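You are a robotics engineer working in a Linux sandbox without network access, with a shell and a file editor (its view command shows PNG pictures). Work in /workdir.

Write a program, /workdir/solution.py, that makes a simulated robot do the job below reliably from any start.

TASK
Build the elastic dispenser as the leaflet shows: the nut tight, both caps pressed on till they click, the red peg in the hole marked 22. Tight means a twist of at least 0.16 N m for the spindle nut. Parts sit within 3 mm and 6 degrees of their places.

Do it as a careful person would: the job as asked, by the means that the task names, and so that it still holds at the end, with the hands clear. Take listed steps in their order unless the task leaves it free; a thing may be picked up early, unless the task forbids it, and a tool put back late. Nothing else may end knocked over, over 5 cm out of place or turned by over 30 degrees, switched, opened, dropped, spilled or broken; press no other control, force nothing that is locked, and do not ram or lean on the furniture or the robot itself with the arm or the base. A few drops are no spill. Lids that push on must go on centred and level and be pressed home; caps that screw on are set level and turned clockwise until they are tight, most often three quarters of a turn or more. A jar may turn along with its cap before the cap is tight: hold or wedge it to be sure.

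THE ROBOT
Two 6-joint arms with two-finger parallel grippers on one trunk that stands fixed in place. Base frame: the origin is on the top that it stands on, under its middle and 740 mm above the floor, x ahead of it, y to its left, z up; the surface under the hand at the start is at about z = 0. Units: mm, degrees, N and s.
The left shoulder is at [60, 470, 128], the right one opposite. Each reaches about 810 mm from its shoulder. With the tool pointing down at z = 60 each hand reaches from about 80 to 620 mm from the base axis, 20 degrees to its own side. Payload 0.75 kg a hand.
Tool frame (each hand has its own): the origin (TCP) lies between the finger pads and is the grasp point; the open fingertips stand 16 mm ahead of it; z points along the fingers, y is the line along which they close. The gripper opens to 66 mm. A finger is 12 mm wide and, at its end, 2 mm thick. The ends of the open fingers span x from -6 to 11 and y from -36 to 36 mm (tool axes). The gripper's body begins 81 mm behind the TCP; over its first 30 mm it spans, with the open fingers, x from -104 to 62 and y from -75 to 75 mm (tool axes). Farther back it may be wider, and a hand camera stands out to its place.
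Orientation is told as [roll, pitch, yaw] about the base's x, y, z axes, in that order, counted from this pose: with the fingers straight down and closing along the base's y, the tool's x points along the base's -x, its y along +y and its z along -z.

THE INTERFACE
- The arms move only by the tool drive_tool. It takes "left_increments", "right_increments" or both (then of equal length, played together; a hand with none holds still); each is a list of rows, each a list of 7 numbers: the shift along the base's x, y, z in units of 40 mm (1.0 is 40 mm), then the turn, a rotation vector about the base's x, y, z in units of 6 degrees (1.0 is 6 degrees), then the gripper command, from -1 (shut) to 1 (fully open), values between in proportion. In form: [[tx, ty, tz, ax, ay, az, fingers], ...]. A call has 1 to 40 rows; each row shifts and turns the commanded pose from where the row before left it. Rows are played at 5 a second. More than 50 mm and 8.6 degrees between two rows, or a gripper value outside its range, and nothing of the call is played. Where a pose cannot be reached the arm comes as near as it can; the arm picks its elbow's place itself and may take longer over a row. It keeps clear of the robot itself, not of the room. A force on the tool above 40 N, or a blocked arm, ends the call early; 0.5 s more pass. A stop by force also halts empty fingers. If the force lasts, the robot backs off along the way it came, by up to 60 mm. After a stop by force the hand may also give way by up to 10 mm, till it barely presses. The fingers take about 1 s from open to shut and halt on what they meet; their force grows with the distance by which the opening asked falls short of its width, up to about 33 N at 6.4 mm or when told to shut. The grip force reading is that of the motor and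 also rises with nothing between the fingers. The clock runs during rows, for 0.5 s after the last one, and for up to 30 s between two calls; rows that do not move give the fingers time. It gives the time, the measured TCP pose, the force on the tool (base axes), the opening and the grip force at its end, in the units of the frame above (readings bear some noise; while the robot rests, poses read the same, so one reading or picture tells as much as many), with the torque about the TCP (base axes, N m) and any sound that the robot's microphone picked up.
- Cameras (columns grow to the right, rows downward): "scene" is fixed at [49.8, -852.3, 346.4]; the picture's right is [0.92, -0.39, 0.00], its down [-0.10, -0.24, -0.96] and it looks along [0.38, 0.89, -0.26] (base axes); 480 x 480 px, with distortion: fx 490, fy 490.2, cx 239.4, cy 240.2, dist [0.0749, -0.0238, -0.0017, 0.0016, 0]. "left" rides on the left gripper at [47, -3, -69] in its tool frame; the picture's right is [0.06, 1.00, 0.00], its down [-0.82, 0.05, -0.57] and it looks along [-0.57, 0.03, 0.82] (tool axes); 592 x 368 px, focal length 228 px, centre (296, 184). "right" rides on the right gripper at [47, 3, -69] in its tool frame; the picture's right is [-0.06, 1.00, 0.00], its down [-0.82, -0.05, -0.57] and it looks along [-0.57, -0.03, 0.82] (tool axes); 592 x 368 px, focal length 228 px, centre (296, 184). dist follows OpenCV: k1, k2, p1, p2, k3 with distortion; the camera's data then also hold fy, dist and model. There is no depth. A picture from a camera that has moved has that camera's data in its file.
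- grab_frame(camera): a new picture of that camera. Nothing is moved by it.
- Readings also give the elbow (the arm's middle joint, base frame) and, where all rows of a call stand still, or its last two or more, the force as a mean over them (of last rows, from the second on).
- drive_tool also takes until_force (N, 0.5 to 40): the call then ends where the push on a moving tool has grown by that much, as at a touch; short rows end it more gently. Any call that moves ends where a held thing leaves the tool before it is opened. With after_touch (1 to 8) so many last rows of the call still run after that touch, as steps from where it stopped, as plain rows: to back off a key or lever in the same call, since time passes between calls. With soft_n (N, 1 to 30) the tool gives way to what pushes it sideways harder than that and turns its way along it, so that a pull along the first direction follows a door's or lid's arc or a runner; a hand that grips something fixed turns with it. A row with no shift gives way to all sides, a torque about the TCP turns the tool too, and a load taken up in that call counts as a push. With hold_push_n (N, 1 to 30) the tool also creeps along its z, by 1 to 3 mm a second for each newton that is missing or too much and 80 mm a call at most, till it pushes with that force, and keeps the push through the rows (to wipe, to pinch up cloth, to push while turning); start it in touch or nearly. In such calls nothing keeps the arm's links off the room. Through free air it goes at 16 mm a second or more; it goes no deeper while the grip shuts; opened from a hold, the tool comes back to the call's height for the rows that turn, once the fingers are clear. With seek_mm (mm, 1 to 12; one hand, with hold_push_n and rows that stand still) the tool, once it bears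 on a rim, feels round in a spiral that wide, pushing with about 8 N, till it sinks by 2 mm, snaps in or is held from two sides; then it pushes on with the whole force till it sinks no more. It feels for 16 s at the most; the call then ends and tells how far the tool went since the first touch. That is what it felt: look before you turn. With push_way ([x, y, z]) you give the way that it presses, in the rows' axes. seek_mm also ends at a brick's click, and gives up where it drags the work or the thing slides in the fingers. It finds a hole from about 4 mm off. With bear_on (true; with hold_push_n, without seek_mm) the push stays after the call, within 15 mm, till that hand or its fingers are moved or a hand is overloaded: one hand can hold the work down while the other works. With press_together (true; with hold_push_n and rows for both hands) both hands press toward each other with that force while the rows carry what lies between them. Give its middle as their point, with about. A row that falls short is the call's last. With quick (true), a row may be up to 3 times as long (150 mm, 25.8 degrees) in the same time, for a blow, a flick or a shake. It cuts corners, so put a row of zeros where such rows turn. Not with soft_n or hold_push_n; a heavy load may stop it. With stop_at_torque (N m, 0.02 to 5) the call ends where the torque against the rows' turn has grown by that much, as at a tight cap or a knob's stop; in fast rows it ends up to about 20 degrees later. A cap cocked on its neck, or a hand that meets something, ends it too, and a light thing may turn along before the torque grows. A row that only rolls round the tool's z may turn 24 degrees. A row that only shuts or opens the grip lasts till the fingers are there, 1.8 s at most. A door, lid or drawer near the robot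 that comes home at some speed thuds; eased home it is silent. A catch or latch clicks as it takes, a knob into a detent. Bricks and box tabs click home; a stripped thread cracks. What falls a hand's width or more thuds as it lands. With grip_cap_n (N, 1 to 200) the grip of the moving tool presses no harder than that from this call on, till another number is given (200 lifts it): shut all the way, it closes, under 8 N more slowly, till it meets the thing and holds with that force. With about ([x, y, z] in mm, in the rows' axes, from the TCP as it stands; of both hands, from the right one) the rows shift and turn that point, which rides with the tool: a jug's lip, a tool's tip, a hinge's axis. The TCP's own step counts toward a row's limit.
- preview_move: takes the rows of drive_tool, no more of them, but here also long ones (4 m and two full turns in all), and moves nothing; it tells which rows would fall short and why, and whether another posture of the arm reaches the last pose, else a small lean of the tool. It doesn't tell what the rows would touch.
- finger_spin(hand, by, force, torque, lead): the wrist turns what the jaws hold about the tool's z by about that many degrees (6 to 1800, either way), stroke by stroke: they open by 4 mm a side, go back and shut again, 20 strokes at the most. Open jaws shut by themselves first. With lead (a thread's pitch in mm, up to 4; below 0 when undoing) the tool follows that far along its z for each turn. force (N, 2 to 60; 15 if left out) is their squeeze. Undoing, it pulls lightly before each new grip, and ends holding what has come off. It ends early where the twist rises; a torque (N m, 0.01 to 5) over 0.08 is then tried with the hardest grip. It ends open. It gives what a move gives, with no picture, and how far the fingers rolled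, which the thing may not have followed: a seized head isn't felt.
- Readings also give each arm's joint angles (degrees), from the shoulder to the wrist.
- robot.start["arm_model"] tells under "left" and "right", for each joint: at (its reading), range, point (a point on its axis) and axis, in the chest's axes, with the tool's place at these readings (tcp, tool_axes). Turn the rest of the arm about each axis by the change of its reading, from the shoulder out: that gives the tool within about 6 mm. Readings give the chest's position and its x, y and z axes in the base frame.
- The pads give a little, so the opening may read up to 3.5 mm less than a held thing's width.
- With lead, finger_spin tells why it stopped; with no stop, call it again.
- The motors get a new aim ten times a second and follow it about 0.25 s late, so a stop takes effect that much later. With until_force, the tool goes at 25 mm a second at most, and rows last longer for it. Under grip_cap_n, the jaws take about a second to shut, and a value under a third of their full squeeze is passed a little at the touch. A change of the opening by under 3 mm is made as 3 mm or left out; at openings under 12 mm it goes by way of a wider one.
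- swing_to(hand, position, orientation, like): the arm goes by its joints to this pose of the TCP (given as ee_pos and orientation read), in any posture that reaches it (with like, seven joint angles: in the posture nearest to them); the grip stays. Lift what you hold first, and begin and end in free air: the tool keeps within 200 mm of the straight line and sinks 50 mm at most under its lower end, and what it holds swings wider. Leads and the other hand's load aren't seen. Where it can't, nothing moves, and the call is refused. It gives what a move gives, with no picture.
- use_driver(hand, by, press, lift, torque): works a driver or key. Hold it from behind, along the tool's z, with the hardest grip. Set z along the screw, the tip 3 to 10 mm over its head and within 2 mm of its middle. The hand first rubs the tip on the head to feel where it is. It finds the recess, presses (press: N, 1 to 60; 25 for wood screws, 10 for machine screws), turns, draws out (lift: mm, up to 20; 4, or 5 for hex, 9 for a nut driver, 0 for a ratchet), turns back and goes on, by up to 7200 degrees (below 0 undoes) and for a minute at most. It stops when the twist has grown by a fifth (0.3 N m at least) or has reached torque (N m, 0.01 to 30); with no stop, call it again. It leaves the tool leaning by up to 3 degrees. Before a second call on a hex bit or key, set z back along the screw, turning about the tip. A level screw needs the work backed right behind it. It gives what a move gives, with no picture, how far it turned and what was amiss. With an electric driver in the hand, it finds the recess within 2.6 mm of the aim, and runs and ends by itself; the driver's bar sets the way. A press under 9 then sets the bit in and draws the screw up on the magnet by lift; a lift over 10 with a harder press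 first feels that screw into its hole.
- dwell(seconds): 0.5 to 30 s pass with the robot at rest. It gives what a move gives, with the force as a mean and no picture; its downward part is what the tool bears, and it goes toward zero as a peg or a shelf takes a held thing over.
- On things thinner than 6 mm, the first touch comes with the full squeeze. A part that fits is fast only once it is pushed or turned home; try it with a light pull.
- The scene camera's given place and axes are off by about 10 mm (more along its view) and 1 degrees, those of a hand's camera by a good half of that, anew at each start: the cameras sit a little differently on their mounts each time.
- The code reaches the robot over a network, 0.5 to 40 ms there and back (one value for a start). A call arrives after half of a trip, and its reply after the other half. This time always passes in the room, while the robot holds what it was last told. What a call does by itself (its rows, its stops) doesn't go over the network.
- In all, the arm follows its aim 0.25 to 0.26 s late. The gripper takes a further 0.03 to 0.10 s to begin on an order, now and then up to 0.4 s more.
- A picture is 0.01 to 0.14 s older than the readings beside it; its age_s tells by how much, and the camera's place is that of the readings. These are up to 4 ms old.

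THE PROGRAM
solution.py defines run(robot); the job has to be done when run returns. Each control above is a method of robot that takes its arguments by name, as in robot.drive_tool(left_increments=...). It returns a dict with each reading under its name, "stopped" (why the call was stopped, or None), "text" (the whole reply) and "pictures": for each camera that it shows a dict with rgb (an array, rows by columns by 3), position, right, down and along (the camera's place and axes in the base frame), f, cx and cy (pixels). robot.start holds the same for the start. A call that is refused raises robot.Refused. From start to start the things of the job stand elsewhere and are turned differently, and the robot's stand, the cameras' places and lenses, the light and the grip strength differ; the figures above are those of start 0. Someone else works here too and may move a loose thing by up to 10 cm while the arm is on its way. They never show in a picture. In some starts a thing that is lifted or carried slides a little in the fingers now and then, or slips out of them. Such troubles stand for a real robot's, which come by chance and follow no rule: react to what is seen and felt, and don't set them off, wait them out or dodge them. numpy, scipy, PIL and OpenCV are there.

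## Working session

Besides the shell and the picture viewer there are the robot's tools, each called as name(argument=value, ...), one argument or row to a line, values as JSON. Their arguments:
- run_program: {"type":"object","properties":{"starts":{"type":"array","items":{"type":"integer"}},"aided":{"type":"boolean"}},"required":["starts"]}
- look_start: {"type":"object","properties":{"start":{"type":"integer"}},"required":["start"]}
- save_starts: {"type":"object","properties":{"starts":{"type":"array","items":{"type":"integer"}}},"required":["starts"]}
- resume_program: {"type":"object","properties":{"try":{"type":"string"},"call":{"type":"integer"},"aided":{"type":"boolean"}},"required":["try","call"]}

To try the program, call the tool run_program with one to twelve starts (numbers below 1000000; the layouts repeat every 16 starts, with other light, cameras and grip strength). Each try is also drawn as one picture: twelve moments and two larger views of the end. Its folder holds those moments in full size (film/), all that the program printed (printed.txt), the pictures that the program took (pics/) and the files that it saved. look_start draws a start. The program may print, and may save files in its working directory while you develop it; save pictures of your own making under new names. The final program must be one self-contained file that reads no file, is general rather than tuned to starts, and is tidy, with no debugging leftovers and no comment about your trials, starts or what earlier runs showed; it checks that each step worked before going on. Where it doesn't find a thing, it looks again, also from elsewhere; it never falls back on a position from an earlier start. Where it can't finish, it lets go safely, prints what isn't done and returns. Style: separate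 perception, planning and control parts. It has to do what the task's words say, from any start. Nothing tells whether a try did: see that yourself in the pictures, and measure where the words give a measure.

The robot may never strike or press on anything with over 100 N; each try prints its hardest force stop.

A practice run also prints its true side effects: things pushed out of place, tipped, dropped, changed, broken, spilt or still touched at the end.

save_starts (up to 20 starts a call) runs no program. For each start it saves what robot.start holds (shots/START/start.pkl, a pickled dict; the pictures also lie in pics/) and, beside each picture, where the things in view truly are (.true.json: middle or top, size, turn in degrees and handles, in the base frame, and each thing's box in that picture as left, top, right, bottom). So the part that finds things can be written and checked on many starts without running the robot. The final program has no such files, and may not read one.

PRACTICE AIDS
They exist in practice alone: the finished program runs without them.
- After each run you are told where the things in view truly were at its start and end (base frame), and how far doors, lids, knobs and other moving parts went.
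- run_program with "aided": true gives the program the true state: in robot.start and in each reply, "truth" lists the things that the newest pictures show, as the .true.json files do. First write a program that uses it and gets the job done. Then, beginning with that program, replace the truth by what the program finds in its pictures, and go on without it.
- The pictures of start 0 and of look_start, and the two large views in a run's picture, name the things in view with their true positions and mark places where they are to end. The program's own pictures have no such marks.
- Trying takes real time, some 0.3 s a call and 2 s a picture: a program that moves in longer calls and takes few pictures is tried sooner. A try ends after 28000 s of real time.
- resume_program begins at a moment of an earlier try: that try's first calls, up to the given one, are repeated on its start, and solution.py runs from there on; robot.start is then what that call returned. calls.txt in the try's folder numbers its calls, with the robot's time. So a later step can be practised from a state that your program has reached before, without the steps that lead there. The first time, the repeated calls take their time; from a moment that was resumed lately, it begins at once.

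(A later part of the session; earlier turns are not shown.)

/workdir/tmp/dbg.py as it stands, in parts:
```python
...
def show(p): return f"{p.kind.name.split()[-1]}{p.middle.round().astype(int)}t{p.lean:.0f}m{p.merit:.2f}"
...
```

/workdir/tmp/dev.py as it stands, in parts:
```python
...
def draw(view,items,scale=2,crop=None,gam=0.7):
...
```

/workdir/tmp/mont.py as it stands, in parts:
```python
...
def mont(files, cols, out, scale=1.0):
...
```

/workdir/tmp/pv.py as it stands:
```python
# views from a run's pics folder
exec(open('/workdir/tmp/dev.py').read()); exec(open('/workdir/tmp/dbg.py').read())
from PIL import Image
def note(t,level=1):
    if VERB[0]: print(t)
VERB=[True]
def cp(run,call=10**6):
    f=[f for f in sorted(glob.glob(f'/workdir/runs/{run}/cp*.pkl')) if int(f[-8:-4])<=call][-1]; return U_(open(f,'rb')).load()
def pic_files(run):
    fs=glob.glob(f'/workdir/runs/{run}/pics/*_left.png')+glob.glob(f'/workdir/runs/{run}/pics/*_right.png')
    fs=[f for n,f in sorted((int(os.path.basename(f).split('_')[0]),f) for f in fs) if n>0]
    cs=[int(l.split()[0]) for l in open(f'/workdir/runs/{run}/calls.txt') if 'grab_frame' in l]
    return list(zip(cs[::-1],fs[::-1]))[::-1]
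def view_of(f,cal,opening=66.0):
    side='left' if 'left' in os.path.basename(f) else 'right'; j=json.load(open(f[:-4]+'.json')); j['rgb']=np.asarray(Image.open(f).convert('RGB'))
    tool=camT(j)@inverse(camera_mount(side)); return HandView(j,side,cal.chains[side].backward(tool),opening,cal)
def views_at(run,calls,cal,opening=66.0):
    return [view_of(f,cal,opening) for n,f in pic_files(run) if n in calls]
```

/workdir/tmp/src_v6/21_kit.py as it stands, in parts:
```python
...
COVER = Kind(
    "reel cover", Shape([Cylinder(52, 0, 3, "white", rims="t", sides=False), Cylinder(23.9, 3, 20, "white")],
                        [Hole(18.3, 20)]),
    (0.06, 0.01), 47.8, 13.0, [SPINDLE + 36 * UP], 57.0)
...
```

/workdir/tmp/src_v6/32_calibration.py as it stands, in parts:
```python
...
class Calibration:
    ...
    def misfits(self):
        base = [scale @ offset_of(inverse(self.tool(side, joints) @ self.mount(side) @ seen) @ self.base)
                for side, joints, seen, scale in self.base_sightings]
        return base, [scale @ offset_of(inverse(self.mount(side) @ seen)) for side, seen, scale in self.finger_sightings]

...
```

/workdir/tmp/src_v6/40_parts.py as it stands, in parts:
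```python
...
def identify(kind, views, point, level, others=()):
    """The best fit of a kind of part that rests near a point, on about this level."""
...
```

run_program(
  starts=[208,209,210,211,212,213,214,215,216,217,218,219],
)

```text
start 208: the program ran to its end; ended at 1616 s after 865 calls; force stops 0; side effects: none; picture: runs/033_start208/film.png
truly, at the start (base frame, mm): dispenser base middle [354.0, 21.0, 49.0], turned -90.0 degrees; brake washer middle [494.0, 156.0, 23.0], turned -90.0 degrees; reel turntable middle [203.0, 261.0, 33.0], turned 77.0 degrees; elastic roll middle [498.0, 324.0, 29.0], turned -114.0 degrees; reel cover middle [456.0, -335.0, 22.0], turned 14.0 degrees; guide roller middle [486.0, -175.0, 24.0], turned -4.0 degrees; guide roller middle [426.0, 208.0, 24.0], turned -87.0 degrees; guide roller middle [478.0, -132.0, 24.0], turned -94.0 degrees; bridge plate middle [255.0, -233.0, 27.0], turned -90.0 degrees; length peg middle [529.0, 70.0, 30.0], turned -141.0 degrees; spindle nut middle [378.0, -206.0, 20.0], turned -179.0 degrees; pin cap middle [312.0, -338.0, 21.0], turned 111.0 degrees; pin cap middle [320.0, -242.0, 21.0], turned -32.0 degrees; dispenser kit board middle [479.0, 21.0, 14.0], turned -90.0 degrees; red scrunchie middle [360.0, 464.0, 14.0], its own corners [[337.0, 480.0, 14.0], [340.0, 444.0, 13.0], [384.0, 446.0, 13.0], [383.0, 480.0, 14.0]], 71% lying open; ribbon reel middle [450.0, 464.0, 15.0], turned -90.0 degrees
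truly, at the end (base frame, mm): dispenser base middle [353.0, 21.0, 49.0], turned -90.0 degrees; reel turntable middle [371.0, 111.0, 52.0], turned 89.0 degrees; elastic roll middle [371.0, 111.0, 53.0], turned -143.0 degrees; reel cover middle [371.0, 111.0, 59.0], turned 16.0 degrees; guide roller middle [387.0, -54.0, 38.0], turned 68.0 degrees; guide roller middle [365.0, -84.0, 38.0], turned -125.0 degrees; guide roller middle [365.0, -24.0, 38.0], turned -66.0 degrees; bridge plate middle [376.0, -54.0, 53.0], turned -90.0 degrees; length peg middle [300.0, -63.0, 45.0], turned 180.0 degrees; spindle nut middle [371.0, 111.0, 83.0], turned -92.0 degrees; pin cap middle [365.0, -84.0, 65.0], turned 131.0 degrees; pin cap middle [365.0, -24.0, 65.0], turned -21.0 degrees; teal scrunchie middle [235.0, -408.0, 14.0], its own corners [[222.0, -383.0, 15.0], [211.0, -425.0, 13.0], [255.0, -428.0, 13.0], [248.0, -382.0, 14.0]], 71% lying open; brown hair claw middle [235.0, -492.0, 19.0], turned -82.0 degrees; small dish middle [235.0, -450.0, 5.0], turned -90.0 degrees; red scrunchie middle [360.0, 464.0, 14.0], its own corners [[337.0, 480.0, 14.0], [340.0, 444.0, 13.0], [384.0, 446.0, 13.0], [383.0, 480.0, 14.0]], 71% lying open
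END left 0

start 209: the program ran to its end; ended at 1788 s after 882 calls; force stops 0; side effects: none; picture: runs/033_start209/film.png
truly, at the start (base frame, mm): dispenser base middle [360.0, 30.0, 49.0], turned -90.0 degrees; brake washer middle [500.0, 165.0, 23.0], turned -90.0 degrees; reel turntable middle [279.0, 351.0, 33.0], turned 108.0 degrees; elastic roll middle [472.0, 273.0, 29.0], turned -7.0 degrees; reel cover middle [460.0, -206.0, 22.0], turned 8.0 degrees; guide roller middle [493.0, -65.0, 24.0], turned -23.0 degrees; guide roller middle [517.0, -115.0, 24.0], turned -6.0 degrees; guide roller middle [500.0, -21.0, 24.0], turned -90.0 degrees; bridge plate middle [263.0, -225.0, 27.0], turned -90.0 degrees; length peg middle [462.0, 65.0, 30.0], turned 77.0 degrees; spindle nut middle [355.0, -170.0, 20.0], turned -90.0 degrees; pin cap middle [374.0, -302.0, 21.0], turned 61.0 degrees; pin cap middle [371.0, -365.0, 9.0], turned 57.0 degrees; dispenser kit board middle [485.0, 30.0, 14.0], turned -90.0 degrees; teal scrunchie middle [235.0, -408.0, 14.0], its own corners [[222.0, -383.0, 15.0], [211.0, -425.0, 13.0], [255.0, -428.0, 13.0], [248.0, -382.0, 14.0]], 71% lying open; dispenser leaflet middle [669.0, 30.0, 145.0], turned -90.0 degrees
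truly, at the end (base frame, mm): dispenser base middle [360.0, 30.0, 49.0], turned -90.0 degrees; reel turntable middle [378.0, 120.0, 52.0], turned 17.0 degrees; elastic roll middle [377.0, 120.0, 53.0], turned -27.0 degrees; reel cover middle [377.0, 120.0, 59.0], turned -2.0 degrees; guide roller middle [394.0, -45.0, 38.0], turned -33.0 degrees; guide roller middle [372.0, -75.0, 38.0], turned 132.0 degrees; guide roller middle [372.0, -15.0, 38.0], turned -120.0 degrees; bridge plate middle [383.0, -46.0, 53.0], turned -90.0 degrees; length peg middle [307.0, -55.0, 45.0], turned 88.0 degrees; spindle nut middle [378.0, 120.0, 83.0], turned -113.0 degrees; pin cap middle [372.0, -15.0, 65.0], turned 101.0 degrees; pin cap middle [372.0, -75.0, 65.0], turned -14.0 degrees; teal scrunchie middle [235.0, -408.0, 14.0], its own corners [[222.0, -383.0, 15.0], [211.0, -425.0, 13.0], [255.0, -428.0, 13.0], [248.0, -382.0, 14.0]], 71% lying open; small dish middle [235.0, -450.0, 5.0], turned -90.0 degrees; brown hair claw middle [235.0, -492.0, 19.0], turned -82.0 degrees; red scrunchie middle [360.0, 464.0, 14.0], its own corners [[337.0, 480.0, 14.0], [340.0, 444.0, 13.0], [384.0, 446.0, 13.0], [383.0, 480.0, 14.0]], 71% lying open
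END left 0

start 210: the program ran to its end; ended at 1417 s after 750 calls; force stops 0; side effects: none; picture: runs/033_start210/film.png
truly, at the start (base frame, mm): dispenser base middle [352.0, -3.0, 49.0], turned -88.0 degrees; brake washer middle [500.0, 115.0, 23.0], turned -90.0 degrees; reel turntable middle [286.0, 284.0, 33.0], turned -73.0 degrees; elastic roll middle [484.0, 290.0, 29.0], turned 161.0 degrees; reel cover middle [457.0, -320.0, 22.0], turned -74.0 degrees; guide roller middle [508.0, 24.0, 24.0], turned 83.0 degrees; guide roller middle [510.0, -27.0, 24.0], turned 31.0 degrees; guide roller middle [461.0, -95.0, 24.0], turned -70.0 degrees; bridge plate middle [263.0, -275.0, 27.0], turned -90.0 degrees; length peg middle [463.0, -213.0, 30.0], turned 12.0 degrees; spindle nut middle [330.0, -279.0, 20.0], turned 76.0 degrees; pin cap middle [364.0, -347.0, 21.0], turned 119.0 degrees; pin cap middle [328.0, -403.0, 9.0], turned 119.0 degrees; dispenser kit board middle [485.0, -20.0, 14.0], turned -90.0 degrees; dispenser leaflet middle [669.0, -20.0, 145.0], turned -90.0 degrees; teal scrunchie middle [235.0, -458.0, 14.0], its own corners [[222.0, -433.0, 15.0], [211.0, -475.0, 13.0], [255.0, -478.0, 13.0], [248.0, -432.0, 14.0]], 71% lying open
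truly, at the end (base frame, mm): dispenser base middle [350.0, -1.0, 49.0], turned -86.0 degrees; reel turntable middle [362.0, 90.0, 52.0], turned -90.0 degrees; elastic roll middle [362.0, 90.0, 53.0], turned 135.0 degrees; reel cover middle [363.0, 89.0, 59.0], turned 20.0 degrees; guide roller middle [368.0, -105.0, 38.0], turned 35.0 degrees; guide roller middle [388.0, -74.0, 38.0], turned -68.0 degrees; guide roller middle [364.0, -46.0, 38.0], turned -28.0 degrees; bridge plate middle [376.0, -74.0, 53.0], turned -87.0 degrees; length peg middle [302.0, -89.0, 45.0], turned 46.0 degrees; spindle nut middle [362.0, 90.0, 83.0], turned 152.0 degrees; pin cap middle [364.0, -45.0, 65.0], turned 152.0 degrees; pin cap middle [368.0, -105.0, 65.0], turned 93.0 degrees; teal scrunchie middle [235.0, -458.0, 14.0], its own corners [[222.0, -433.0, 15.0], [211.0, -475.0, 13.0], [255.0, -478.0, 13.0], [248.0, -432.0, 14.0]], 71% lying open; small dish middle [235.0, -500.0, 5.0], turned -90.0 degrees; brown hair claw middle [235.0, -542.0, 19.0], turned -82.0 degrees; red scrunchie middle [360.0, 414.0, 14.0], its own corners [[337.0, 430.0, 14.0], [340.0, 394.0, 13.0], [384.0, 396.0, 13.0], [383.0, 430.0, 14.0]], 71% lying open
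END left 0

start 211: the program ran to its end; ended at 1760 s after 906 calls; force stops 0; side effects: none; picture: runs/033_start211/film.png
truly, at the start (base frame, mm): dispenser base middle [360.0, 80.0, 49.0], turned -90.0 degrees; brake washer middle [500.0, 215.0, 23.0], turned -90.0 degrees; reel turntable middle [180.0, 309.0, 30.0], turned -109.0 degrees; elastic roll middle [414.0, 422.0, 29.0], turned 4.0 degrees; reel cover middle [476.0, -252.0, 22.0], turned -25.0 degrees; guide roller middle [468.0, 268.0, 24.0], turned 159.0 degrees; guide roller middle [409.0, 296.0, 24.0], turned 36.0 degrees; guide roller middle [532.0, 49.0, 24.0], turned 163.0 degrees; bridge plate middle [263.0, -175.0, 27.0], turned -90.0 degrees; length peg middle [457.0, 169.0, 30.0], turned 113.0 degrees; spindle nut middle [323.0, -302.0, 8.0], turned -170.0 degrees; pin cap middle [348.0, -131.0, 21.0], turned 21.0 degrees; pin cap middle [383.0, -227.0, 21.0], turned -113.0 degrees; dispenser kit board middle [485.0, 80.0, 14.0], turned -90.0 degrees; red scrunchie middle [360.0, 514.0, 14.0], its own corners [[337.0, 530.0, 14.0], [340.0, 494.0, 13.0], [384.0, 496.0, 13.0], [383.0, 530.0, 14.0]], 71% lying open; ribbon reel middle [450.0, 514.0, 15.0], turned -90.0 degrees
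truly, at the end (base frame, mm): dispenser base middle [357.0, 81.0, 49.0], turned -89.0 degrees; reel turntable middle [374.0, 171.0, 52.0], turned 6.0 degrees; elastic roll middle [374.0, 171.0, 53.0], turned -25.0 degrees; reel cover middle [374.0, 171.0, 59.0], turned -22.0 degrees; guide roller middle [393.0, 7.0, 38.0], turned 111.0 degrees; guide roller middle [372.0, -23.0, 38.0], turned -21.0 degrees; guide roller middle [370.0, 37.0, 38.0], turned 125.0 degrees; bridge plate middle [382.0, 7.0, 53.0], turned -89.0 degrees; length peg middle [306.0, -5.0, 45.0], turned 94.0 degrees; spindle nut middle [374.0, 171.0, 83.0], turned 147.0 degrees; pin cap middle [370.0, 36.0, 66.0], turned 33.0 degrees; pin cap middle [371.0, -24.0, 65.0], turned -102.0 degrees; brown hair claw middle [235.0, -442.0, 19.0], turned -82.0 degrees; teal scrunchie middle [235.0, -358.0, 14.0], its own corners [[222.0, -333.0, 15.0], [211.0, -375.0, 13.0], [255.0, -378.0, 13.0], [248.0, -332.0, 14.0]], 71% lying open; small dish middle [235.0, -400.0, 5.0], turned -90.0 degrees; red scrunchie middle [360.0, 514.0, 14.0], its own corners [[337.0, 530.0, 14.0], [340.0, 494.0, 13.0], [384.0, 496.0, 13.0], [383.0, 530.0, 14.0]], 71% lying open
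reel cover: the reel cover is not where it was
bridge plate: the right arm was stopped: stopped in row 5 (right hand): the held thing left the tool; the commanded pose is now the measured one
END left 0

start 212: the program ran to its end; ended at 1853 s after 923 calls; force stops 0; side effects: none; picture: runs/033_start212/film.png
truly, at the start (base frame, mm): dispenser base middle [336.0, 47.0, 49.0], turned -73.0 degrees; brake washer middle [500.0, 165.0, 23.0], turned -90.0 degrees; reel turntable middle [259.0, 317.0, 33.0], turned -118.0 degrees; elastic roll middle [492.0, 343.0, 29.0], turned 41.0 degrees; reel cover middle [503.0, -275.0, 22.0], turned 143.0 degrees; guide roller middle [432.0, -151.0, 24.0], turned 39.0 degrees; guide roller middle [500.0, 37.0, 24.0], turned -90.0 degrees; guide roller middle [504.0, -132.0, 24.0], turned -173.0 degrees; bridge plate middle [263.0, -225.0, 27.0], turned -90.0 degrees; length peg middle [483.0, 109.0, 30.0], turned -52.0 degrees; spindle nut middle [371.0, -329.0, 20.0], turned 57.0 degrees; pin cap middle [312.0, -360.0, 9.0], turned 146.0 degrees; pin cap middle [362.0, -230.0, 21.0], turned -166.0 degrees; dispenser kit board middle [485.0, 30.0, 14.0], turned -90.0 degrees; dispenser leaflet middle [669.0, 30.0, 145.0], turned -90.0 degrees; red scrunchie middle [360.0, 464.0, 14.0], its own corners [[337.0, 480.0, 14.0], [340.0, 444.0, 13.0], [384.0, 446.0, 13.0], [383.0, 480.0, 14.0]], 71% lying open
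truly, at the end (base frame, mm): dispenser base middle [336.0, 47.0, 49.0], turned -73.0 degrees; reel turntable middle [326.0, 138.0, 52.0], turned -128.0 degrees; elastic roll middle [326.0, 138.0, 53.0], turned 11.0 degrees; reel cover middle [326.0, 139.0, 59.0], turned 142.0 degrees; guide roller middle [379.0, -49.0, 38.0], turned 65.0 degrees; guide roller middle [361.0, 7.0, 38.0], turned -112.0 degrees; bridge plate middle [380.0, -18.0, 53.0], turned -73.0 degrees; length peg middle [311.0, -50.0, 45.0], turned -73.0 degrees; spindle nut middle [326.0, 138.0, 83.0], turned 9.0 degrees; pin cap middle [379.0, -50.0, 65.0], turned -145.0 degrees; pin cap middle [361.0, 8.0, 66.0], turned -148.0 degrees; teal scrunchie middle [235.0, -408.0, 14.0], its own corners [[222.0, -383.0, 15.0], [211.0, -425.0, 13.0], [255.0, -428.0, 13.0], [248.0, -382.0, 14.0]], 71% lying open; small dish middle [235.0, -450.0, 5.0], turned -90.0 degrees; brown hair claw middle [235.0, -492.0, 19.0], turned -82.0 degrees; red scrunchie middle [360.0, 464.0, 14.0], its own corners [[337.0, 480.0, 14.0], [340.0, 444.0, 13.0], [384.0, 446.0, 13.0], [383.0, 480.0, 14.0]], 71% lying open; pink hair claw middle [360.0, 546.0, 19.0], turned -90.0 degrees
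guide roller: the guide roller is not where it was
END left 0

start 213: the program ran to its end; ended at 1537 s after 828 calls; force stops 0; side effects: none; picture: runs/033_start213/film.png
truly, at the start (base frame, mm): dispenser base middle [347.0, -75.0, 49.0], turned -90.0 degrees; brake washer middle [485.0, 61.0, 23.0], turned -90.0 degrees; reel turntable middle [255.0, 162.0, 33.0], turned -99.0 degrees; elastic roll middle [413.0, 208.0, 29.0], turned 101.0 degrees; reel cover middle [496.0, -398.0, 22.0], turned -114.0 degrees; guide roller middle [498.0, -35.0, 24.0], turned -100.0 degrees; guide roller middle [445.0, -257.0, 24.0], turned -110.0 degrees; guide roller middle [521.0, -159.0, 24.0], turned -122.0 degrees; bridge plate middle [252.0, -331.0, 27.0], turned -90.0 degrees; length peg middle [452.0, -99.0, 30.0], turned 152.0 degrees; spindle nut middle [358.0, -450.0, 10.0], turned -25.0 degrees; pin cap middle [314.0, -331.0, 21.0], turned 146.0 degrees; pin cap middle [301.0, -422.0, 21.0], turned 163.0 degrees; teal scrunchie middle [235.0, -508.0, 14.0], its own corners [[222.0, -483.0, 15.0], [211.0, -525.0, 13.0], [255.0, -528.0, 13.0], [248.0, -482.0, 14.0]], 71% lying open; dispenser kit board middle [472.0, -74.0, 14.0], turned -90.0 degrees; satin scarf middle [483.0, -617.0, 19.0], its own corners [[441.0, -550.0, 0.0], [405.0, -684.0, 0.0], [609.0, -735.0, 5.0], [561.0, -506.0, 0.0]], 33% lying open
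truly, at the end (base frame, mm): dispenser base middle [346.0, -74.0, 49.0], turned -89.0 degrees; reel turntable middle [362.0, 17.0, 52.0], turned -109.0 degrees; elastic roll middle [361.0, 17.0, 53.0], turned 70.0 degrees; reel cover middle [362.0, 16.0, 59.0], turned -63.0 degrees; guide roller middle [360.0, -179.0, 38.0], turned -100.0 degrees; guide roller middle [359.0, -119.0, 38.0], turned -61.0 degrees; guide roller middle [381.0, -148.0, 38.0], turned -120.0 degrees; bridge plate middle [369.0, -148.0, 53.0], turned -89.0 degrees; length peg middle [294.0, -160.0, 45.0], turned 163.0 degrees; spindle nut middle [362.0, 16.0, 83.0], turned 132.0 degrees; pin cap middle [358.0, -119.0, 65.0], turned 166.0 degrees; pin cap middle [359.0, -179.0, 65.0], turned -166.0 degrees; teal scrunchie middle [235.0, -508.0, 14.0], its own corners [[222.0, -483.0, 15.0], [211.0, -525.0, 13.0], [255.0, -528.0, 13.0], [248.0, -482.0, 14.0]], 71% lying open; red scrunchie middle [360.0, 364.0, 14.0], its own corners [[337.0, 380.0, 14.0], [340.0, 344.0, 13.0], [384.0, 346.0, 13.0], [383.0, 380.0, 14.0]], 71% lying open; small dish middle [235.0, -550.0, 5.0], turned -90.0 degrees; pink hair claw middle [360.0, 446.0, 19.0], turned -90.0 degrees
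bridge plate: the right arm was stopped: stopped in row 5 (right hand): the held thing left the tool; the commanded pose is now the measured one
END left 0

start 214: the program ran to its end; ended at 1577 s after 828 calls; force stops 0; side effects: none; picture: runs/033_start214/film.png
truly, at the start (base frame, mm): dispenser base middle [355.0, 30.0, 49.0], turned -91.0 degrees; brake washer middle [498.0, 162.0, 23.0], turned -91.0 degrees; reel turntable middle [285.0, 287.0, 33.0], turned -91.0 degrees; elastic roll middle [487.0, 366.0, 29.0], turned -170.0 degrees; reel cover middle [421.0, -341.0, 20.0], turned 80.0 degrees; guide roller middle [511.0, 48.0, 24.0], turned -127.0 degrees; guide roller middle [525.0, -119.0, 24.0], turned 17.0 degrees; guide roller middle [490.0, -48.0, 24.0], turned 45.0 degrees; bridge plate middle [252.0, -223.0, 27.0], turned -91.0 degrees; length peg middle [459.0, -103.0, 30.0], turned 153.0 degrees; spindle nut middle [358.0, -168.0, 20.0], turned 56.0 degrees; pin cap middle [312.0, -239.0, 21.0], turned -79.0 degrees; pin cap middle [307.0, -201.0, 21.0], turned 164.0 degrees; dispenser kit board middle [480.0, 28.0, 14.0], turned -91.0 degrees; teal scrunchie middle [235.0, -408.0, 14.0], its own corners [[222.0, -383.0, 15.0], [211.0, -425.0, 13.0], [255.0, -428.0, 13.0], [248.0, -382.0, 14.0]], 71% lying open; dispenser leaflet middle [664.0, 23.0, 145.0], turned -91.0 degrees
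truly, at the end (base frame, mm): dispenser base middle [354.0, 31.0, 49.0], turned -91.0 degrees; reel turntable middle [373.0, 120.0, 52.0], turned -112.0 degrees; elastic roll middle [372.0, 121.0, 53.0], turned 149.0 degrees; reel cover middle [371.0, 121.0, 59.0], turned 33.0 degrees; guide roller middle [364.0, -74.0, 38.0], turned -108.0 degrees; guide roller middle [386.0, -45.0, 38.0], turned 102.0 degrees; guide roller middle [365.0, -14.0, 38.0], turned 73.0 degrees; bridge plate middle [375.0, -45.0, 53.0], turned -91.0 degrees; length peg middle [300.0, -53.0, 45.0], turned 174.0 degrees; spindle nut middle [373.0, 121.0, 83.0], turned 64.0 degrees; pin cap middle [364.0, -74.0, 65.0], turned -69.0 degrees; pin cap middle [365.0, -14.0, 65.0], turned 174.0 degrees; teal scrunchie middle [235.0, -408.0, 14.0], its own corners [[222.0, -383.0, 15.0], [211.0, -425.0, 13.0], [255.0, -428.0, 13.0], [248.0, -382.0, 14.0]], 71% lying open; brown hair claw middle [235.0, -492.0, 19.0], turned -82.0 degrees; small dish middle [235.0, -450.0, 5.0], turned -90.0 degrees; red scrunchie middle [360.0, 464.0, 14.0], its own corners [[337.0, 480.0, 14.0], [340.0, 444.0, 13.0], [384.0, 446.0, 13.0], [383.0, 480.0, 14.0]], 71% lying open
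END left 0

start 215: the program ran to its end; ended at 1225 s after 482 calls; force stops 0; side effects: none; picture: runs/033_start215/film.png
truly, at the start (base frame, mm): dispenser base middle [329.0, 16.0, 49.0], turned 91.0 degrees; brake washer middle [480.0, 161.0, 23.0], turned -88.0 degrees; reel turntable middle [233.0, 268.0, 33.0], turned 111.0 degrees; elastic roll middle [382.0, 358.0, 29.0], turned 20.0 degrees; reel cover middle [446.0, -299.0, 22.0], turned -151.0 degrees; guide roller middle [402.0, 213.0, 24.0], turned 45.0 degrees; guide roller middle [485.0, 243.0, 24.0], turned -84.0 degrees; guide roller middle [526.0, -23.0, 24.0], turned 20.0 degrees; bridge plate middle [260.0, -239.0, 27.0], turned -88.0 degrees; length peg middle [533.0, -179.0, 30.0], turned -162.0 degrees; spindle nut middle [350.0, -180.0, 20.0], turned -88.0 degrees; pin cap middle [348.0, -336.0, 21.0], turned -95.0 degrees; pin cap middle [310.0, -315.0, 21.0], turned -131.0 degrees; dispenser kit board middle [471.0, 25.0, 14.0], turned -88.0 degrees; dispenser leaflet middle [654.0, 33.0, 145.0], turned -88.0 degrees; teal scrunchie middle [235.0, -408.0, 14.0], its own corners [[222.0, -383.0, 15.0], [211.0, -425.0, 13.0], [255.0, -428.0, 13.0], [248.0, -382.0, 14.0]], 71% lying open
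truly, at the end (base frame, mm): dispenser base middle [329.0, 16.0, 49.0], turned 91.0 degrees; reel turntable middle [313.0, -74.0, 52.0], turned 43.0 degrees; elastic roll middle [312.0, -74.0, 53.0], turned -69.0 degrees; reel cover middle [448.0, -298.0, 22.0], turned -151.0 degrees; guide roller middle [402.0, 213.0, 24.0], turned 45.0 degrees; guide roller middle [485.0, 243.0, 24.0], turned -84.0 degrees; guide roller middle [526.0, -23.0, 24.0], turned 20.0 degrees; bridge plate middle [260.0, -239.0, 27.0], turned -88.0 degrees; length peg middle [533.0, -179.0, 30.0], turned -162.0 degrees; spindle nut middle [350.0, -180.0, 20.0], turned -88.0 degrees; pin cap middle [348.0, -336.0, 21.0], turned -95.0 degrees; pin cap middle [310.0, -315.0, 21.0], turned -131.0 degrees; teal scrunchie middle [235.0, -408.0, 14.0], its own corners [[222.0, -383.0, 15.0], [211.0, -425.0, 13.0], [255.0, -428.0, 13.0], [248.0, -382.0, 14.0]], 71% lying open; brown hair claw middle [235.0, -492.0, 19.0], turned -82.0 degrees; small dish middle [235.0, -450.0, 5.0], turned -90.0 degrees; red scrunchie middle [360.0, 464.0, 14.0], its own corners [[337.0, 480.0, 14.0], [340.0, 444.0, 13.0], [384.0, 446.0, 13.0], [383.0, 480.0, 14.0]], 71% lying open
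reel cover: the reel cover is not where it was
reel cover: the fingers met something beside the reel cover
reel cover: the fingers met something beside the reel cover
reel cover: the reel cover is not where it was
reel cover: the fingers met something beside the reel cover
reel cover: the reel cover is not where it was
reel cover: the reel cover is not where it was
reel cover: the fingers met something beside the reel cover
END left 9

start 216: the program ran to its end; ended at 1477 s after 789 calls; force stops 0; side effects: none; picture: runs/033_start216/film.png
truly, at the start (base frame, mm): dispenser base middle [360.0, -20.0, 49.0], turned -90.0 degrees; brake washer middle [500.0, 115.0, 23.0], turned -90.0 degrees; reel turntable middle [247.0, 281.0, 33.0], turned -49.0 degrees; elastic roll middle [446.0, 265.0, 29.0], turned 28.0 degrees; reel cover middle [468.0, -304.0, 22.0], turned 170.0 degrees; guide roller middle [490.0, 58.0, 24.0], turned 88.0 degrees; guide roller middle [327.0, 177.0, 24.0], turned -24.0 degrees; guide roller middle [469.0, -60.0, 24.0], turned 151.0 degrees; bridge plate middle [263.0, -275.0, 27.0], turned -90.0 degrees; length peg middle [518.0, -66.0, 30.0], turned -44.0 degrees; spindle nut middle [325.0, -257.0, 20.0], turned 89.0 degrees; pin cap middle [308.0, -329.0, 21.0], turned -73.0 degrees; pin cap middle [305.0, -397.0, 9.0], turned -112.0 degrees; dispenser kit board middle [485.0, -20.0, 14.0], turned -90.0 degrees; teal scrunchie middle [235.0, -458.0, 14.0], its own corners [[222.0, -433.0, 15.0], [211.0, -475.0, 13.0], [255.0, -478.0, 13.0], [248.0, -432.0, 14.0]], 71% lying open; dispenser leaflet middle [669.0, -20.0, 145.0], turned -90.0 degrees
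truly, at the end (base frame, mm): dispenser base middle [360.0, -20.0, 49.0], turned -90.0 degrees; reel turntable middle [378.0, 70.0, 52.0], turned -70.0 degrees; elastic roll middle [378.0, 71.0, 53.0], turned 9.0 degrees; reel cover middle [378.0, 70.0, 59.0], turned -101.0 degrees; guide roller middle [372.0, -125.0, 38.0], turned -23.0 degrees; guide roller middle [372.0, -65.0, 38.0], turned -159.0 degrees; bridge plate middle [383.0, -95.0, 53.0], turned -90.0 degrees; length peg middle [307.0, -105.0, 45.0], turned -23.0 degrees; spindle nut middle [378.0, 70.0, 83.0], turned 168.0 degrees; pin cap middle [372.0, -65.0, 65.0], turned -56.0 degrees; pin cap middle [372.0, -125.0, 65.0], turned -144.0 degrees; teal scrunchie middle [235.0, -458.0, 14.0], its own corners [[222.0, -433.0, 15.0], [211.0, -475.0, 13.0], [255.0, -478.0, 13.0], [248.0, -432.0, 14.0]], 71% lying open; small dish middle [235.0, -500.0, 5.0], turned -90.0 degrees; brown hair claw middle [235.0, -542.0, 19.0], turned -82.0 degrees; red scrunchie middle [360.0, 414.0, 14.0], its own corners [[337.0, 430.0, 14.0], [340.0, 394.0, 13.0], [384.0, 396.0, 13.0], [383.0, 430.0, 14.0]], 71% lying open; pink hair claw middle [360.0, 496.0, 19.0], turned -90.0 degrees
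END left 0

start 217: the program ran to its end; ended at 1583 s after 855 calls; force stops 0; side effects: none; picture: runs/033_start217/film.png
truly, at the start (base frame, mm): dispenser base middle [352.0, 53.0, 49.0], turned -86.0 degrees; brake washer middle [499.0, 154.0, 23.0], turned -91.0 degrees; reel turntable middle [180.0, 239.0, 30.0], turned 82.0 degrees; elastic roll middle [382.0, 317.0, 29.0], turned -24.0 degrees; reel cover middle [456.0, -335.0, 22.0], turned 108.0 degrees; guide roller middle [529.0, 80.0, 24.0], turned -172.0 degrees; guide roller middle [496.0, 42.0, 24.0], turned -91.0 degrees; guide roller middle [472.0, -51.0, 24.0], turned 124.0 degrees; bridge plate middle [255.0, -232.0, 27.0], turned -91.0 degrees; length peg middle [519.0, -160.0, 30.0], turned 47.0 degrees; spindle nut middle [348.0, -179.0, 20.0], turned -91.0 degrees; pin cap middle [308.0, -337.0, 21.0], turned -42.0 degrees; pin cap middle [348.0, -319.0, 21.0], turned -14.0 degrees; dispenser kit board middle [482.0, 19.0, 14.0], turned -91.0 degrees; dispenser leaflet middle [666.0, 15.0, 145.0], turned -91.0 degrees; teal scrunchie middle [235.0, -408.0, 14.0], its own corners [[222.0, -383.0, 15.0], [211.0, -425.0, 13.0], [255.0, -428.0, 13.0], [248.0, -382.0, 14.0]], 71% lying open
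truly, at the end (base frame, mm): dispenser base middle [350.0, 54.0, 49.0], turned -85.0 degrees; reel turntable middle [361.0, 145.0, 52.0], turned -164.0 degrees; elastic roll middle [361.0, 144.0, 53.0], turned -38.0 degrees; reel cover middle [362.0, 144.0, 59.0], turned 113.0 degrees; guide roller middle [371.0, -50.0, 38.0], turned 122.0 degrees; guide roller middle [366.0, 10.0, 38.0], turned 98.0 degrees; bridge plate middle [379.0, -19.0, 53.0], turned -85.0 degrees; length peg middle [304.0, -35.0, 45.0], turned 92.0 degrees; spindle nut middle [360.0, 145.0, 83.0], turned -91.0 degrees; pin cap middle [370.0, -50.0, 65.0], turned -15.0 degrees; pin cap middle [366.0, 10.0, 65.0], turned 10.0 degrees; teal scrunchie middle [235.0, -408.0, 14.0], its own corners [[222.0, -383.0, 15.0], [211.0, -425.0, 13.0], [255.0, -428.0, 13.0], [248.0, -382.0, 14.0]], 71% lying open; brown hair claw middle [235.0, -492.0, 19.0], turned -82.0 degrees; small dish middle [235.0, -450.0, 5.0], turned -90.0 degrees; red scrunchie middle [360.0, 464.0, 14.0], its own corners [[337.0, 480.0, 14.0], [340.0, 444.0, 13.0], [384.0, 446.0, 13.0], [383.0, 480.0, 14.0]], 71% lying open; pink hair claw middle [360.0, 546.0, 19.0], turned -90.0 degrees
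END left 0

start 218: the program ran to its end; ended at 1579 s after 850 calls; force stops 0; side effects: none; picture: runs/033_start218/film.png
truly, at the start (base frame, mm): dispenser base middle [359.0, 20.0, 49.0], turned -89.0 degrees; brake washer middle [497.0, 157.0, 23.0], turned -89.0 degrees; reel turntable middle [263.0, 289.0, 33.0], turned 87.0 degrees; elastic roll middle [476.0, 314.0, 29.0], turned -10.0 degrees; reel cover middle [486.0, -249.0, 22.0], turned 31.0 degrees; guide roller middle [490.0, 24.0, 24.0], turned 147.0 degrees; guide roller middle [469.0, -141.0, 24.0], turned -60.0 degrees; guide roller middle [472.0, -51.0, 24.0], turned -177.0 degrees; bridge plate middle [265.0, -236.0, 27.0], turned -89.0 degrees; length peg middle [538.0, -120.0, 30.0], turned 103.0 degrees; spindle nut middle [365.0, -333.0, 20.0], turned 108.0 degrees; pin cap middle [311.0, -188.0, 21.0], turned 159.0 degrees; pin cap middle [333.0, -266.0, 21.0], turned -154.0 degrees; dispenser kit board middle [484.0, 22.0, 14.0], turned -89.0 degrees; dispenser leaflet middle [667.0, 24.0, 145.0], turned -89.0 degrees; teal scrunchie middle [235.0, -408.0, 14.0], its own corners [[222.0, -383.0, 15.0], [211.0, -425.0, 13.0], [255.0, -428.0, 13.0], [248.0, -382.0, 14.0]], 71% lying open
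truly, at the end (base frame, mm): dispenser base middle [354.0, 22.0, 49.0], turned -87.0 degrees; reel turntable middle [368.0, 113.0, 52.0], turned 79.0 degrees; elastic roll middle [367.0, 113.0, 53.0], turned -37.0 degrees; reel cover middle [367.0, 113.0, 59.0], turned 174.0 degrees; guide roller middle [371.0, -82.0, 38.0], turned -179.0 degrees; guide roller middle [392.0, -51.0, 38.0], turned -8.0 degrees; guide roller middle [368.0, -22.0, 38.0], turned -124.0 degrees; bridge plate middle [380.0, -51.0, 53.0], turned -87.0 degrees; length peg middle [305.0, -65.0, 45.0], turned 136.0 degrees; spindle nut middle [368.0, 113.0, 83.0], turned 145.0 degrees; pin cap middle [368.0, -22.0, 65.0], turned 168.0 degrees; pin cap middle [371.0, -82.0, 65.0], turned -145.0 degrees; teal scrunchie middle [235.0, -408.0, 14.0], its own corners [[222.0, -383.0, 15.0], [211.0, -425.0, 13.0], [255.0, -428.0, 13.0], [248.0, -382.0, 14.0]], 71% lying open; brown hair claw middle [235.0, -492.0, 19.0], turned -82.0 degrees; small dish middle [235.0, -450.0, 5.0], turned -90.0 degrees; red scrunchie middle [360.0, 464.0, 14.0], its own corners [[337.0, 480.0, 14.0], [340.0, 444.0, 13.0], [384.0, 446.0, 13.0], [383.0, 480.0, 14.0]], 71% lying open
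pin cap: the pin cap is not where it was
END left 0

start 219: the program ran to its end; ended at 1470 s after 780 calls; force stops 0; side effects: none; picture: runs/033_start219/film.png
truly, at the start (base frame, mm): dispenser base middle [351.0, -25.0, 49.0], turned -91.0 degrees; brake washer middle [494.0, 107.0, 23.0], turned -91.0 degrees; reel turntable middle [278.0, 255.0, 33.0], turned -103.0 degrees; elastic roll middle [447.0, 268.0, 29.0], turned 92.0 degrees; reel cover middle [504.0, -336.0, 22.0], turned 93.0 degrees; guide roller middle [489.0, 164.0, 24.0], turned 179.0 degrees; guide roller middle [524.0, -203.0, 24.0], turned 144.0 degrees; guide roller middle [519.0, -68.0, 24.0], turned 153.0 degrees; bridge plate middle [249.0, -278.0, 27.0], turned -91.0 degrees; length peg middle [498.0, -112.0, 30.0], turned 92.0 degrees; spindle nut middle [335.0, -271.0, 20.0], turned 138.0 degrees; pin cap middle [307.0, -357.0, 21.0], turned -70.0 degrees; pin cap middle [345.0, -378.0, 21.0], turned -133.0 degrees; dispenser kit board middle [476.0, -27.0, 14.0], turned -91.0 degrees; dispenser leaflet middle [660.0, -31.0, 145.0], turned -91.0 degrees; red scrunchie middle [360.0, 414.0, 14.0], its own corners [[337.0, 430.0, 14.0], [340.0, 394.0, 13.0], [384.0, 396.0, 13.0], [383.0, 430.0, 14.0]], 71% lying open
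truly, at the end (base frame, mm): dispenser base middle [350.0, -23.0, 49.0], turned -91.0 degrees; reel turntable middle [369.0, 67.0, 52.0], turned -113.0 degrees; elastic roll middle [369.0, 67.0, 53.0], turned 72.0 degrees; reel cover middle [368.0, 67.0, 59.0], turned -178.0 degrees; guide roller middle [361.0, -128.0, 38.0], turned 112.0 degrees; guide roller middle [384.0, -99.0, 38.0], turned 154.0 degrees; guide roller middle [362.0, -68.0, 38.0], turned 122.0 degrees; bridge plate middle [372.0, -99.0, 53.0], turned -90.0 degrees; length peg middle [297.0, -107.0, 45.0], turned 102.0 degrees; spindle nut middle [369.0, 67.0, 83.0], turned 110.0 degrees; pin cap middle [362.0, -68.0, 65.0], turned -41.0 degrees; pin cap middle [361.0, -128.0, 65.0], turned -103.0 degrees; teal scrunchie middle [235.0, -458.0, 14.0], its own corners [[222.0, -433.0, 15.0], [211.0, -475.0, 13.0], [255.0, -478.0, 13.0], [248.0, -432.0, 14.0]], 71% lying open; small dish middle [235.0, -500.0, 5.0], turned -90.0 degrees; brown hair claw middle [235.0, -542.0, 19.0], turned -82.0 degrees; red scrunchie middle [360.0, 414.0, 14.0], its own corners [[337.0, 430.0, 14.0], [340.0, 394.0, 13.0], [384.0, 396.0, 13.0], [383.0, 430.0, 14.0]], 71% lying open
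END left 0
```

```bash
cd /workdir && export OMP_NUM_THREADS=1 OPENBLAS_NUM_THREADS=1; python tmp/sm.py 033 | cut -c1-210; awk '$1>=160' runs/033_start215/dbg.txt | grep -v "base" | sed 's/ nut\[.*//; s/ plate\[.*//' | cut -c1-140 | head -60
```

```text
033_start208 twist [0.25, 0.26, 0.28] snaps 2 sounds set() miss 1 hov 18 relay 2 | minmerit seat 0.71 insp 0.87 above 0.87 fing 0.72 base 0.74 | h 0.2 F22 cpu 284
033_start209 twist [0.28, 0.27, 0.27] snaps 2 sounds set() miss 0 hov 14 relay 5 | minmerit seat 0.68 insp 0.84 above 0.74 fing 0.80 base 0.73 | h 0.8 F21 cpu 406
033_start210 twist [0.25, 0.29, 0.27] snaps 2 sounds set() miss 0 hov 12 relay 0 | minmerit seat 0.66 insp 0.86 above 0.87 fing 0.85 base 0.68 | h -0.2 F15 cpu 252
033_start211 twist [0.27, 0.29, 0.24] snaps 2 sounds set() miss 0 hov 14 relay 3 | minmerit seat 0.57 insp 0.84 above 0.81 fing 0.66 base 0.75 | h 0.4 F18 cpu 328
      188 TROUBLE the reel cover is not where it was
      668 TROUBLE the right arm was stopped: stopped in row 5 (right hand): the held thing left the tool; the comman
033_start212 twist [0.29, 0.25, 0.29] snaps 2 sounds set() miss 0 hov 14 relay 4 | minmerit seat 0.64 insp 0.78 above 0.80 fing 0.79 base 0.66 | h 0.1 F17 cpu 431
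      558 TROUBLE the guide roller is not where it was
033_start213 twist [0.27, 0.26, 0.31] snaps 2 sounds set() miss 0 hov 13 relay 0 | minmerit seat 0.74 insp 0.86 above 0.86 fing 0.78 base 0.75 | h 0.4 F23 cpu 263
      607 TROUBLE the right arm was stopped: stopped in row 5 (right hand): the held thing left the tool; the comman
033_start214 twist [0.27, 0.26, 0.27] snaps 2 sounds set() miss 1 hov 13 relay 2 | minmerit seat 0.71 insp 0.82 above 0.84 fing 0.77 base 0.69 | h 0.6 F17 cpu 290
033_start215 twist [] snaps 0 sounds set() miss 0 hov 3 relay 0 | minmerit seat 0.68 insp 0.71 above 0.89 fing 0.84 base 0.82 | h 0.4 F14 cpu 453
      187 TROUBLE the reel cover is not where it was
      232 TROUBLE the fingers met something beside the reel cover
      277 TROUBLE the fingers met something beside the reel cover
      314 TROUBLE the reel cover is not where it was
      359 TROUBLE the fingers met something beside the reel cover
      396 TROUBLE the reel cover is not where it was
      433 TROUBLE the reel cover is not where it was
      478 TROUBLE the fingers met something beside the reel cover
033_start216 twist [0.21, 0.26, 0.3] snaps 2 sounds set() miss 0 hov 12 relay 1 | minmerit seat 0.68 insp 0.85 above 0.83 fing 0.79 base 0.77 | h 0.4 F18 cpu 258
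033_start217 twist [0.29, 0.29, 0.3] snaps 2 sounds set() miss 0 hov 14 relay 2 | minmerit seat 0.61 insp 0.86 above 0.86 fing 0.76 base 0.72 | h 0.1 F16 cpu 285
033_start218 twist [0.23, 0.29, 0.35] snaps 2 sounds set() miss 0 hov 13 relay 1 | minmerit seat 0.65 insp 0.88 above 0.88 fing 0.83 base 0.75 | h 0.4 F19 cpu 266
      707 TROUBLE the pin cap is not where it was
033_start219 twist [0.23, 0.26, 0.3] snaps 2 sounds set() miss 0 hov 13 relay 1 | minmerit seat 0.58 insp 0.82 above 0.79 fing 0.79 base 0.71 | h 0.5 F17 cpu 280
160   lower [ 1.1 -0.3 13.7] F[ 2. -5. -0.]
161   lower [-0.6 -0.5 11.8] F[ 3. -6. -0.]
162   lower [0.4 0.2 8.5] F[ 3. -6.  1.]
163   lower [-0.1  0.   4.1] F[ 4. -8. -0.]
164   lower [-0.1 -0.1  3.8] F[ 2. -6. -0.]
165   lower [-0.1 -0.2  3.7] F[ 3. -5.  0.]
166   lower [-0.1  0.   0.6] F[ 2. -5. -0.]
166 entered [-0.1  0.  32.6] F[ 2. -5. -0.]
167   lower [ 0.1 -0.4 29.9] F[ 2. -4. -0.]
168   lower [-0.3 -0.4 24.7] F[ 2. -3.  0.]
169   lower [-0.3 -0.2 19.2] F[ 2. -4. -0.]
170   lower [-0.5 -0.  12.5] F[ 3. -5.  1.]
171   lower [-0.1 -0.2 10.5] F[ 0. -2.  0.]
172   lower [-0.4 -0.4  7.2] F[ 1. -2.  1.]
173   lower [-0.1 -0.1  2.6] F[ 1. -4.  0.]
174   lower [-0.3 -0.8  2. ] F[ 1. -1.  0.]
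175   lower [ 0.  -0.7  0.6] F[ 1. -2.  1.]
175 down [ 0.  -0.7  1.3] F[ 1. -2.  1.]
176   in fingers s0.91 n184 turn[ 0.2 -0.3 -0.1] shift[-0.1 -0.1  0.1]
183 seat roll[316 -72  52]t0m0.97 [0.3 1.1 0.4]
183 == reel cover  clock 468.1 cpu 186
187 inspect cover[ 450 -298   27]t3m0.00
187 TROUBLE the reel cover is not where it was
215 stock cover[ 453 -297   14]t1m0.85
220 seat None None
224 inspect cover[ 452 -299   19]t0m0.72
224 plan right final True tilt 0 cost 1.0
227 above cover[ 451 -297   20]t0m1.05 moved [-1.1  2.6  0.7] arm [-0.2  0.5 25. ]
228   lower [ 1.  -2.4 17.4] F[0. 1. 1.]
229   lower [ 0.   0.1 11.4] F[-1.  0.  0.]
230   lower [0.2 0.  7.6] F[-0. -0.  7.]
231   lower [0.3 0.  7.5] F[-2. -0. 10.]
232 TROUBLE the fingers met something beside the reel cover
260 stock cover[ 453 -298   17]t0m0.89
265 seat None None
269 inspect cover[ 453 -300   18]t0m0.73
269 plan right final True tilt 0 cost 1.0
272 above cover[ 451 -297   20]t0m1.07 moved [-1.4  2.8  1.4] arm [-0.6 -0.5 25.8]
273   lower [ 0.4 -1.  18.5] F[-0. -0.  0.]
274   lower [-0.3 -0.5 12.2] F[-0.  1.  0.]
275   lower [0.2 0.5 7.8] F[ 0. -1.  5.]
276   lower [0.3 0.4 7.8] F[-2. -1.  9.]
277 TROUBLE the fingers met something beside the reel cover
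305 stock cover[ 455 -297   18]t0m0.73
310 seat None None
314 inspect cover[ 450 -298   28]t3m0.00
314 TROUBLE the reel cover is not where it was
342 stock cover[ 453 -297   14]t2m0.86
347 seat None None
351 inspect cover[ 453 -299   18]t0m0.72
351 plan right final True tilt 0 cost 1.0
354 above cover[ 452 -296   20]t0m1.06 moved [-1.5  2.6  1.4] arm [-0.7  0.8 24.5]
355   lower [-0.9 -2.1 16.7] F[-1.  1.  1.]
356   lower [-0.2  0.1 11.7] F[0. 0. 1.]
357   lower [0.3 0.  7.8] F[-1.  0. 11.]
358   lower [0.5 0.  7.7] F[-4.  0. 14.]
359 TROUBLE the fingers met something beside the reel cover
387 stock cover[ 454 -298   17]t1m0.97
392 seat None None
396 inspect cover[ 451 -298   28]t1m0.00
```

```bash
cd /workdir && export OMP_NUM_THREADS=1 OPENBLAS_NUM_THREADS=1; head -4 runs/033_start215/dbg.txt | cut -c1-420; cat > tmp/t21.py <<'E'
exec(open('/workdir/tmp/pv.py').read())
for run in sorted(glob.glob('/workdir/runs/033_*')):
    run=run.split('/')[-1]; job=cp(run,150)[0]; c=job.lookout.calibration
    b,f=c.misfits()
    print(run[-3:],'R',c.errors['right'].round(1).ravel().tolist(), [(s[0][0],int(np.linalg.norm(m))) for s,m in zip(c.base_sightings,b) if s[0]=='right'].__len__(),[int(np.linalg.norm(m)) for m in b],[int(np.linalg.norm(m)) for m in f])
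run='033_start215'; job=cp(run,183)[0]; L=job.lookout
ims=[]
for v in views_at(run,(185,187,222,224,227),L.calibration):
    part=identify(COVER,[v],np.array([451,-298,0.]),12); print(show(part)); ims.append(draw(v,[(COVER.shape,part.place)],1))
mont(ims,3,'/workdir/tmp/m.png')
E
python tmp/t21.py; grep grab_frame runs/033_start215/calls.txt | awk '{printf $1" "}' | cut -c1-300
```

```text
0 == brake washer  clock 0.0 cpu 0
50 base s0.89 n689 [-0.   0.1  0.5] s0.86 n589 [ 0.6 -1.  -0.8] s0.95 n421 [ 0.1 -0.3 -0.2] s0.94 n294 [-1.2 -3.1 -3. ]
50 stock turntable[241 270  32]t0m1.02 cover[ 455 -298   18]t0m0.81 plate[ 267 -239   20]t2m0.92 roll[389 360  30]t1m1.10 nut[ 356 -180   12]t3m0.91 washer[486 162  24]t6m0.84 cap[ 354 -336   13]t1m0.81 cap[ 316 -315   14]t1m0.80 peg[ 547 -179   20]t2m0.77 roller[491 244  23]t0m1.08 roller[409 214  24]t0m1.07 roller[ 240 -490   11]t85m0.72 roller[394 359  36]t96m0.71
54 inspect washer[487 162  23]t1m0.86
208 R [2.4, 0.5, -0.1, -4.1, -3.8, -2.4, -2.9, -3.7, 1.3, 0.2, 0.2, -0.1, -0.6, -0.3, 1.0, 0.2, 0.1, 0.0] 8 [1, 0, 1, 2, 1, 1, 1, 1, 1, 1, 1, 1, 1, 1, 0, 0] [0, 0]
209 R [0.5, -0.2, -0.6, -1.8, -0.0, 0.1, 1.3, 2.1, 0.6, 0.1, -0.1, 0.1, -0.1, -0.2, -0.1, 0.4, 1.1, 0.0] 8 [1, 1, 1, 0, 1, 0, 1, 1, 1, 0, 0, 0, 0, 0, 1, 0] [0, 0]
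210 R [-0.6, 0.3, -0.4, 1.0, 3.3, -1.9, 3.4, -2.2, 3.3, 0.4, 0.2, -0.4, 0.2, 0.9, -0.4, 0.3, 0.2, -0.0] 8 [1, 1, 1, 1, 1, 1, 0, 0, 1, 0, 1, 0, 1, 0, 1, 0] [0, 0]
211 R [-0.4, 0.1, 0.2, 1.9, -2.0, 0.9, 3.5, -0.8, 7.3, 0.2, 0.1, 0.2, 0.0, -0.5, 1.0, -0.0, -0.0, -0.0] 8 [1, 0, 1, 0, 1, 0, 0, 0, 1, 0, 0, 0, 0, 0, 1, 0] [0, 0]
212 R [1.9, -0.2, -0.7, -4.5, 0.0, -3.4, -8.8, -1.3, 1.4, -0.5, -0.7, -0.1, -0.4, 1.6, -0.4, 0.0, 1.1, 0.0] 8 [1, 0, 1, 0, 1, 0, 1, 0, 1, 1, 0, 1, 1, 0, 1, 1] [0, 0]
213 R [0.5, 0.3, -0.3, -3.9, 0.3, -3.8, 1.8, 0.1, -5.1, -0.1, -0.1, 0.5, 0.1, 2.5, -0.1, -0.2, 0.1, 0.0] 8 [1, 0, 1, 1, 0, 0, 1, 0, 1, 0, 0, 1, 0, 1, 1] [0, 0]
214 R [-0.6, -0.1, -0.4, 2.6, -1.7, 0.9, 1.3, 6.1, -3.4, -0.1, -0.1, 0.5, 0.1, -1.0, -0.2, 0.1, 0.5, -0.0] 8 [1, 0, 0, 0, 1, 0, 1, 0, 1, 0, 0, 0, 0, 0, 0] [0, 0]
215 R [-0.9, -1.4, 1.7, 3.5, -3.0, 3.5, 6.9, 4.1, 10.5, 0.6, -0.9, 0.9, 0.0, -4.1, 5.2, 0.2, -0.1, -0.0] 7 [4, 4, 5, 7, 7, 6, 4, 0, 1, 0, 1, 3, 0, 1, 1] [10, 0]
216 R [-1.9, -0.2, -0.6, 6.7, -1.0, 1.8, 1.9, 0.6, -0.0, -0.3, 0.4, 0.0, 0.2, -4.2, -0.4, 0.3, 0.7, -0.0] 8 [1, 1, 1, 1, 1, 1, 1, 1, 1, 1, 1, 0, 0, 0, 1, 1] [0, 0]
217 R [-0.1, 0.2, -0.2, -0.1, -0.5, 0.4, 1.5, -0.5, -8.5, 0.3, 0.1, -0.3, -0.1, -1.9, 0.2, -0.0, 0.2, -0.0] 8 [0, 0, 0, 1, 0, 0, 1, 0, 0, 1, 1, 0, 1, 1, 1] [0, 0]
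218 R [0.7, 0.1, -0.3, -2.3, 0.5, -1.9, -1.6, 1.5, 6.1, 0.4, -0.3, 0.0, 0.0, 1.6, 0.9, 0.0, 0.6, 0.0] 7 [1, 0, 0, 0, 1, 0, 0, 0, 0, 0, 0, 1, 0, 0, 1] [0, 0]
219 R [1.8, 0.7, -0.3, -4.6, -1.3, 3.5, -1.0, -0.9, -6.2, 0.5, -0.4, 0.5, -0.3, 0.5, 1.2, -0.1, -0.1, 0.0] 8 [1, 0, 1, 1, 1, 1, 1, 1, 1, 0, 0, 0, 0, 0, 0] [0, 0]
cover[ 450 -294   19]t1m0.94
cover[ 452 -300   18]t0m1.03
cover[ 450 -293   19]t1m0.97
cover[ 453 -300   17]t0m1.07
cover[ 451 -298   19]t0m1.05
3 5 7 9 11 13 15 17 19 21 23 25 28 30 32 34 36 38 40 42 44 46 48 50 52 54 57 66 87 92 94 97 99 102 113 132 137 139 142 144 147 157 176 181 183 185 187 192 194 196 198 200 202 205 207 209 211 213 215 218 220 222 224 227 237 239 241 243 245 247 250 252 254 256 258 260 263 265 267 269 272 282 284 286 2
```

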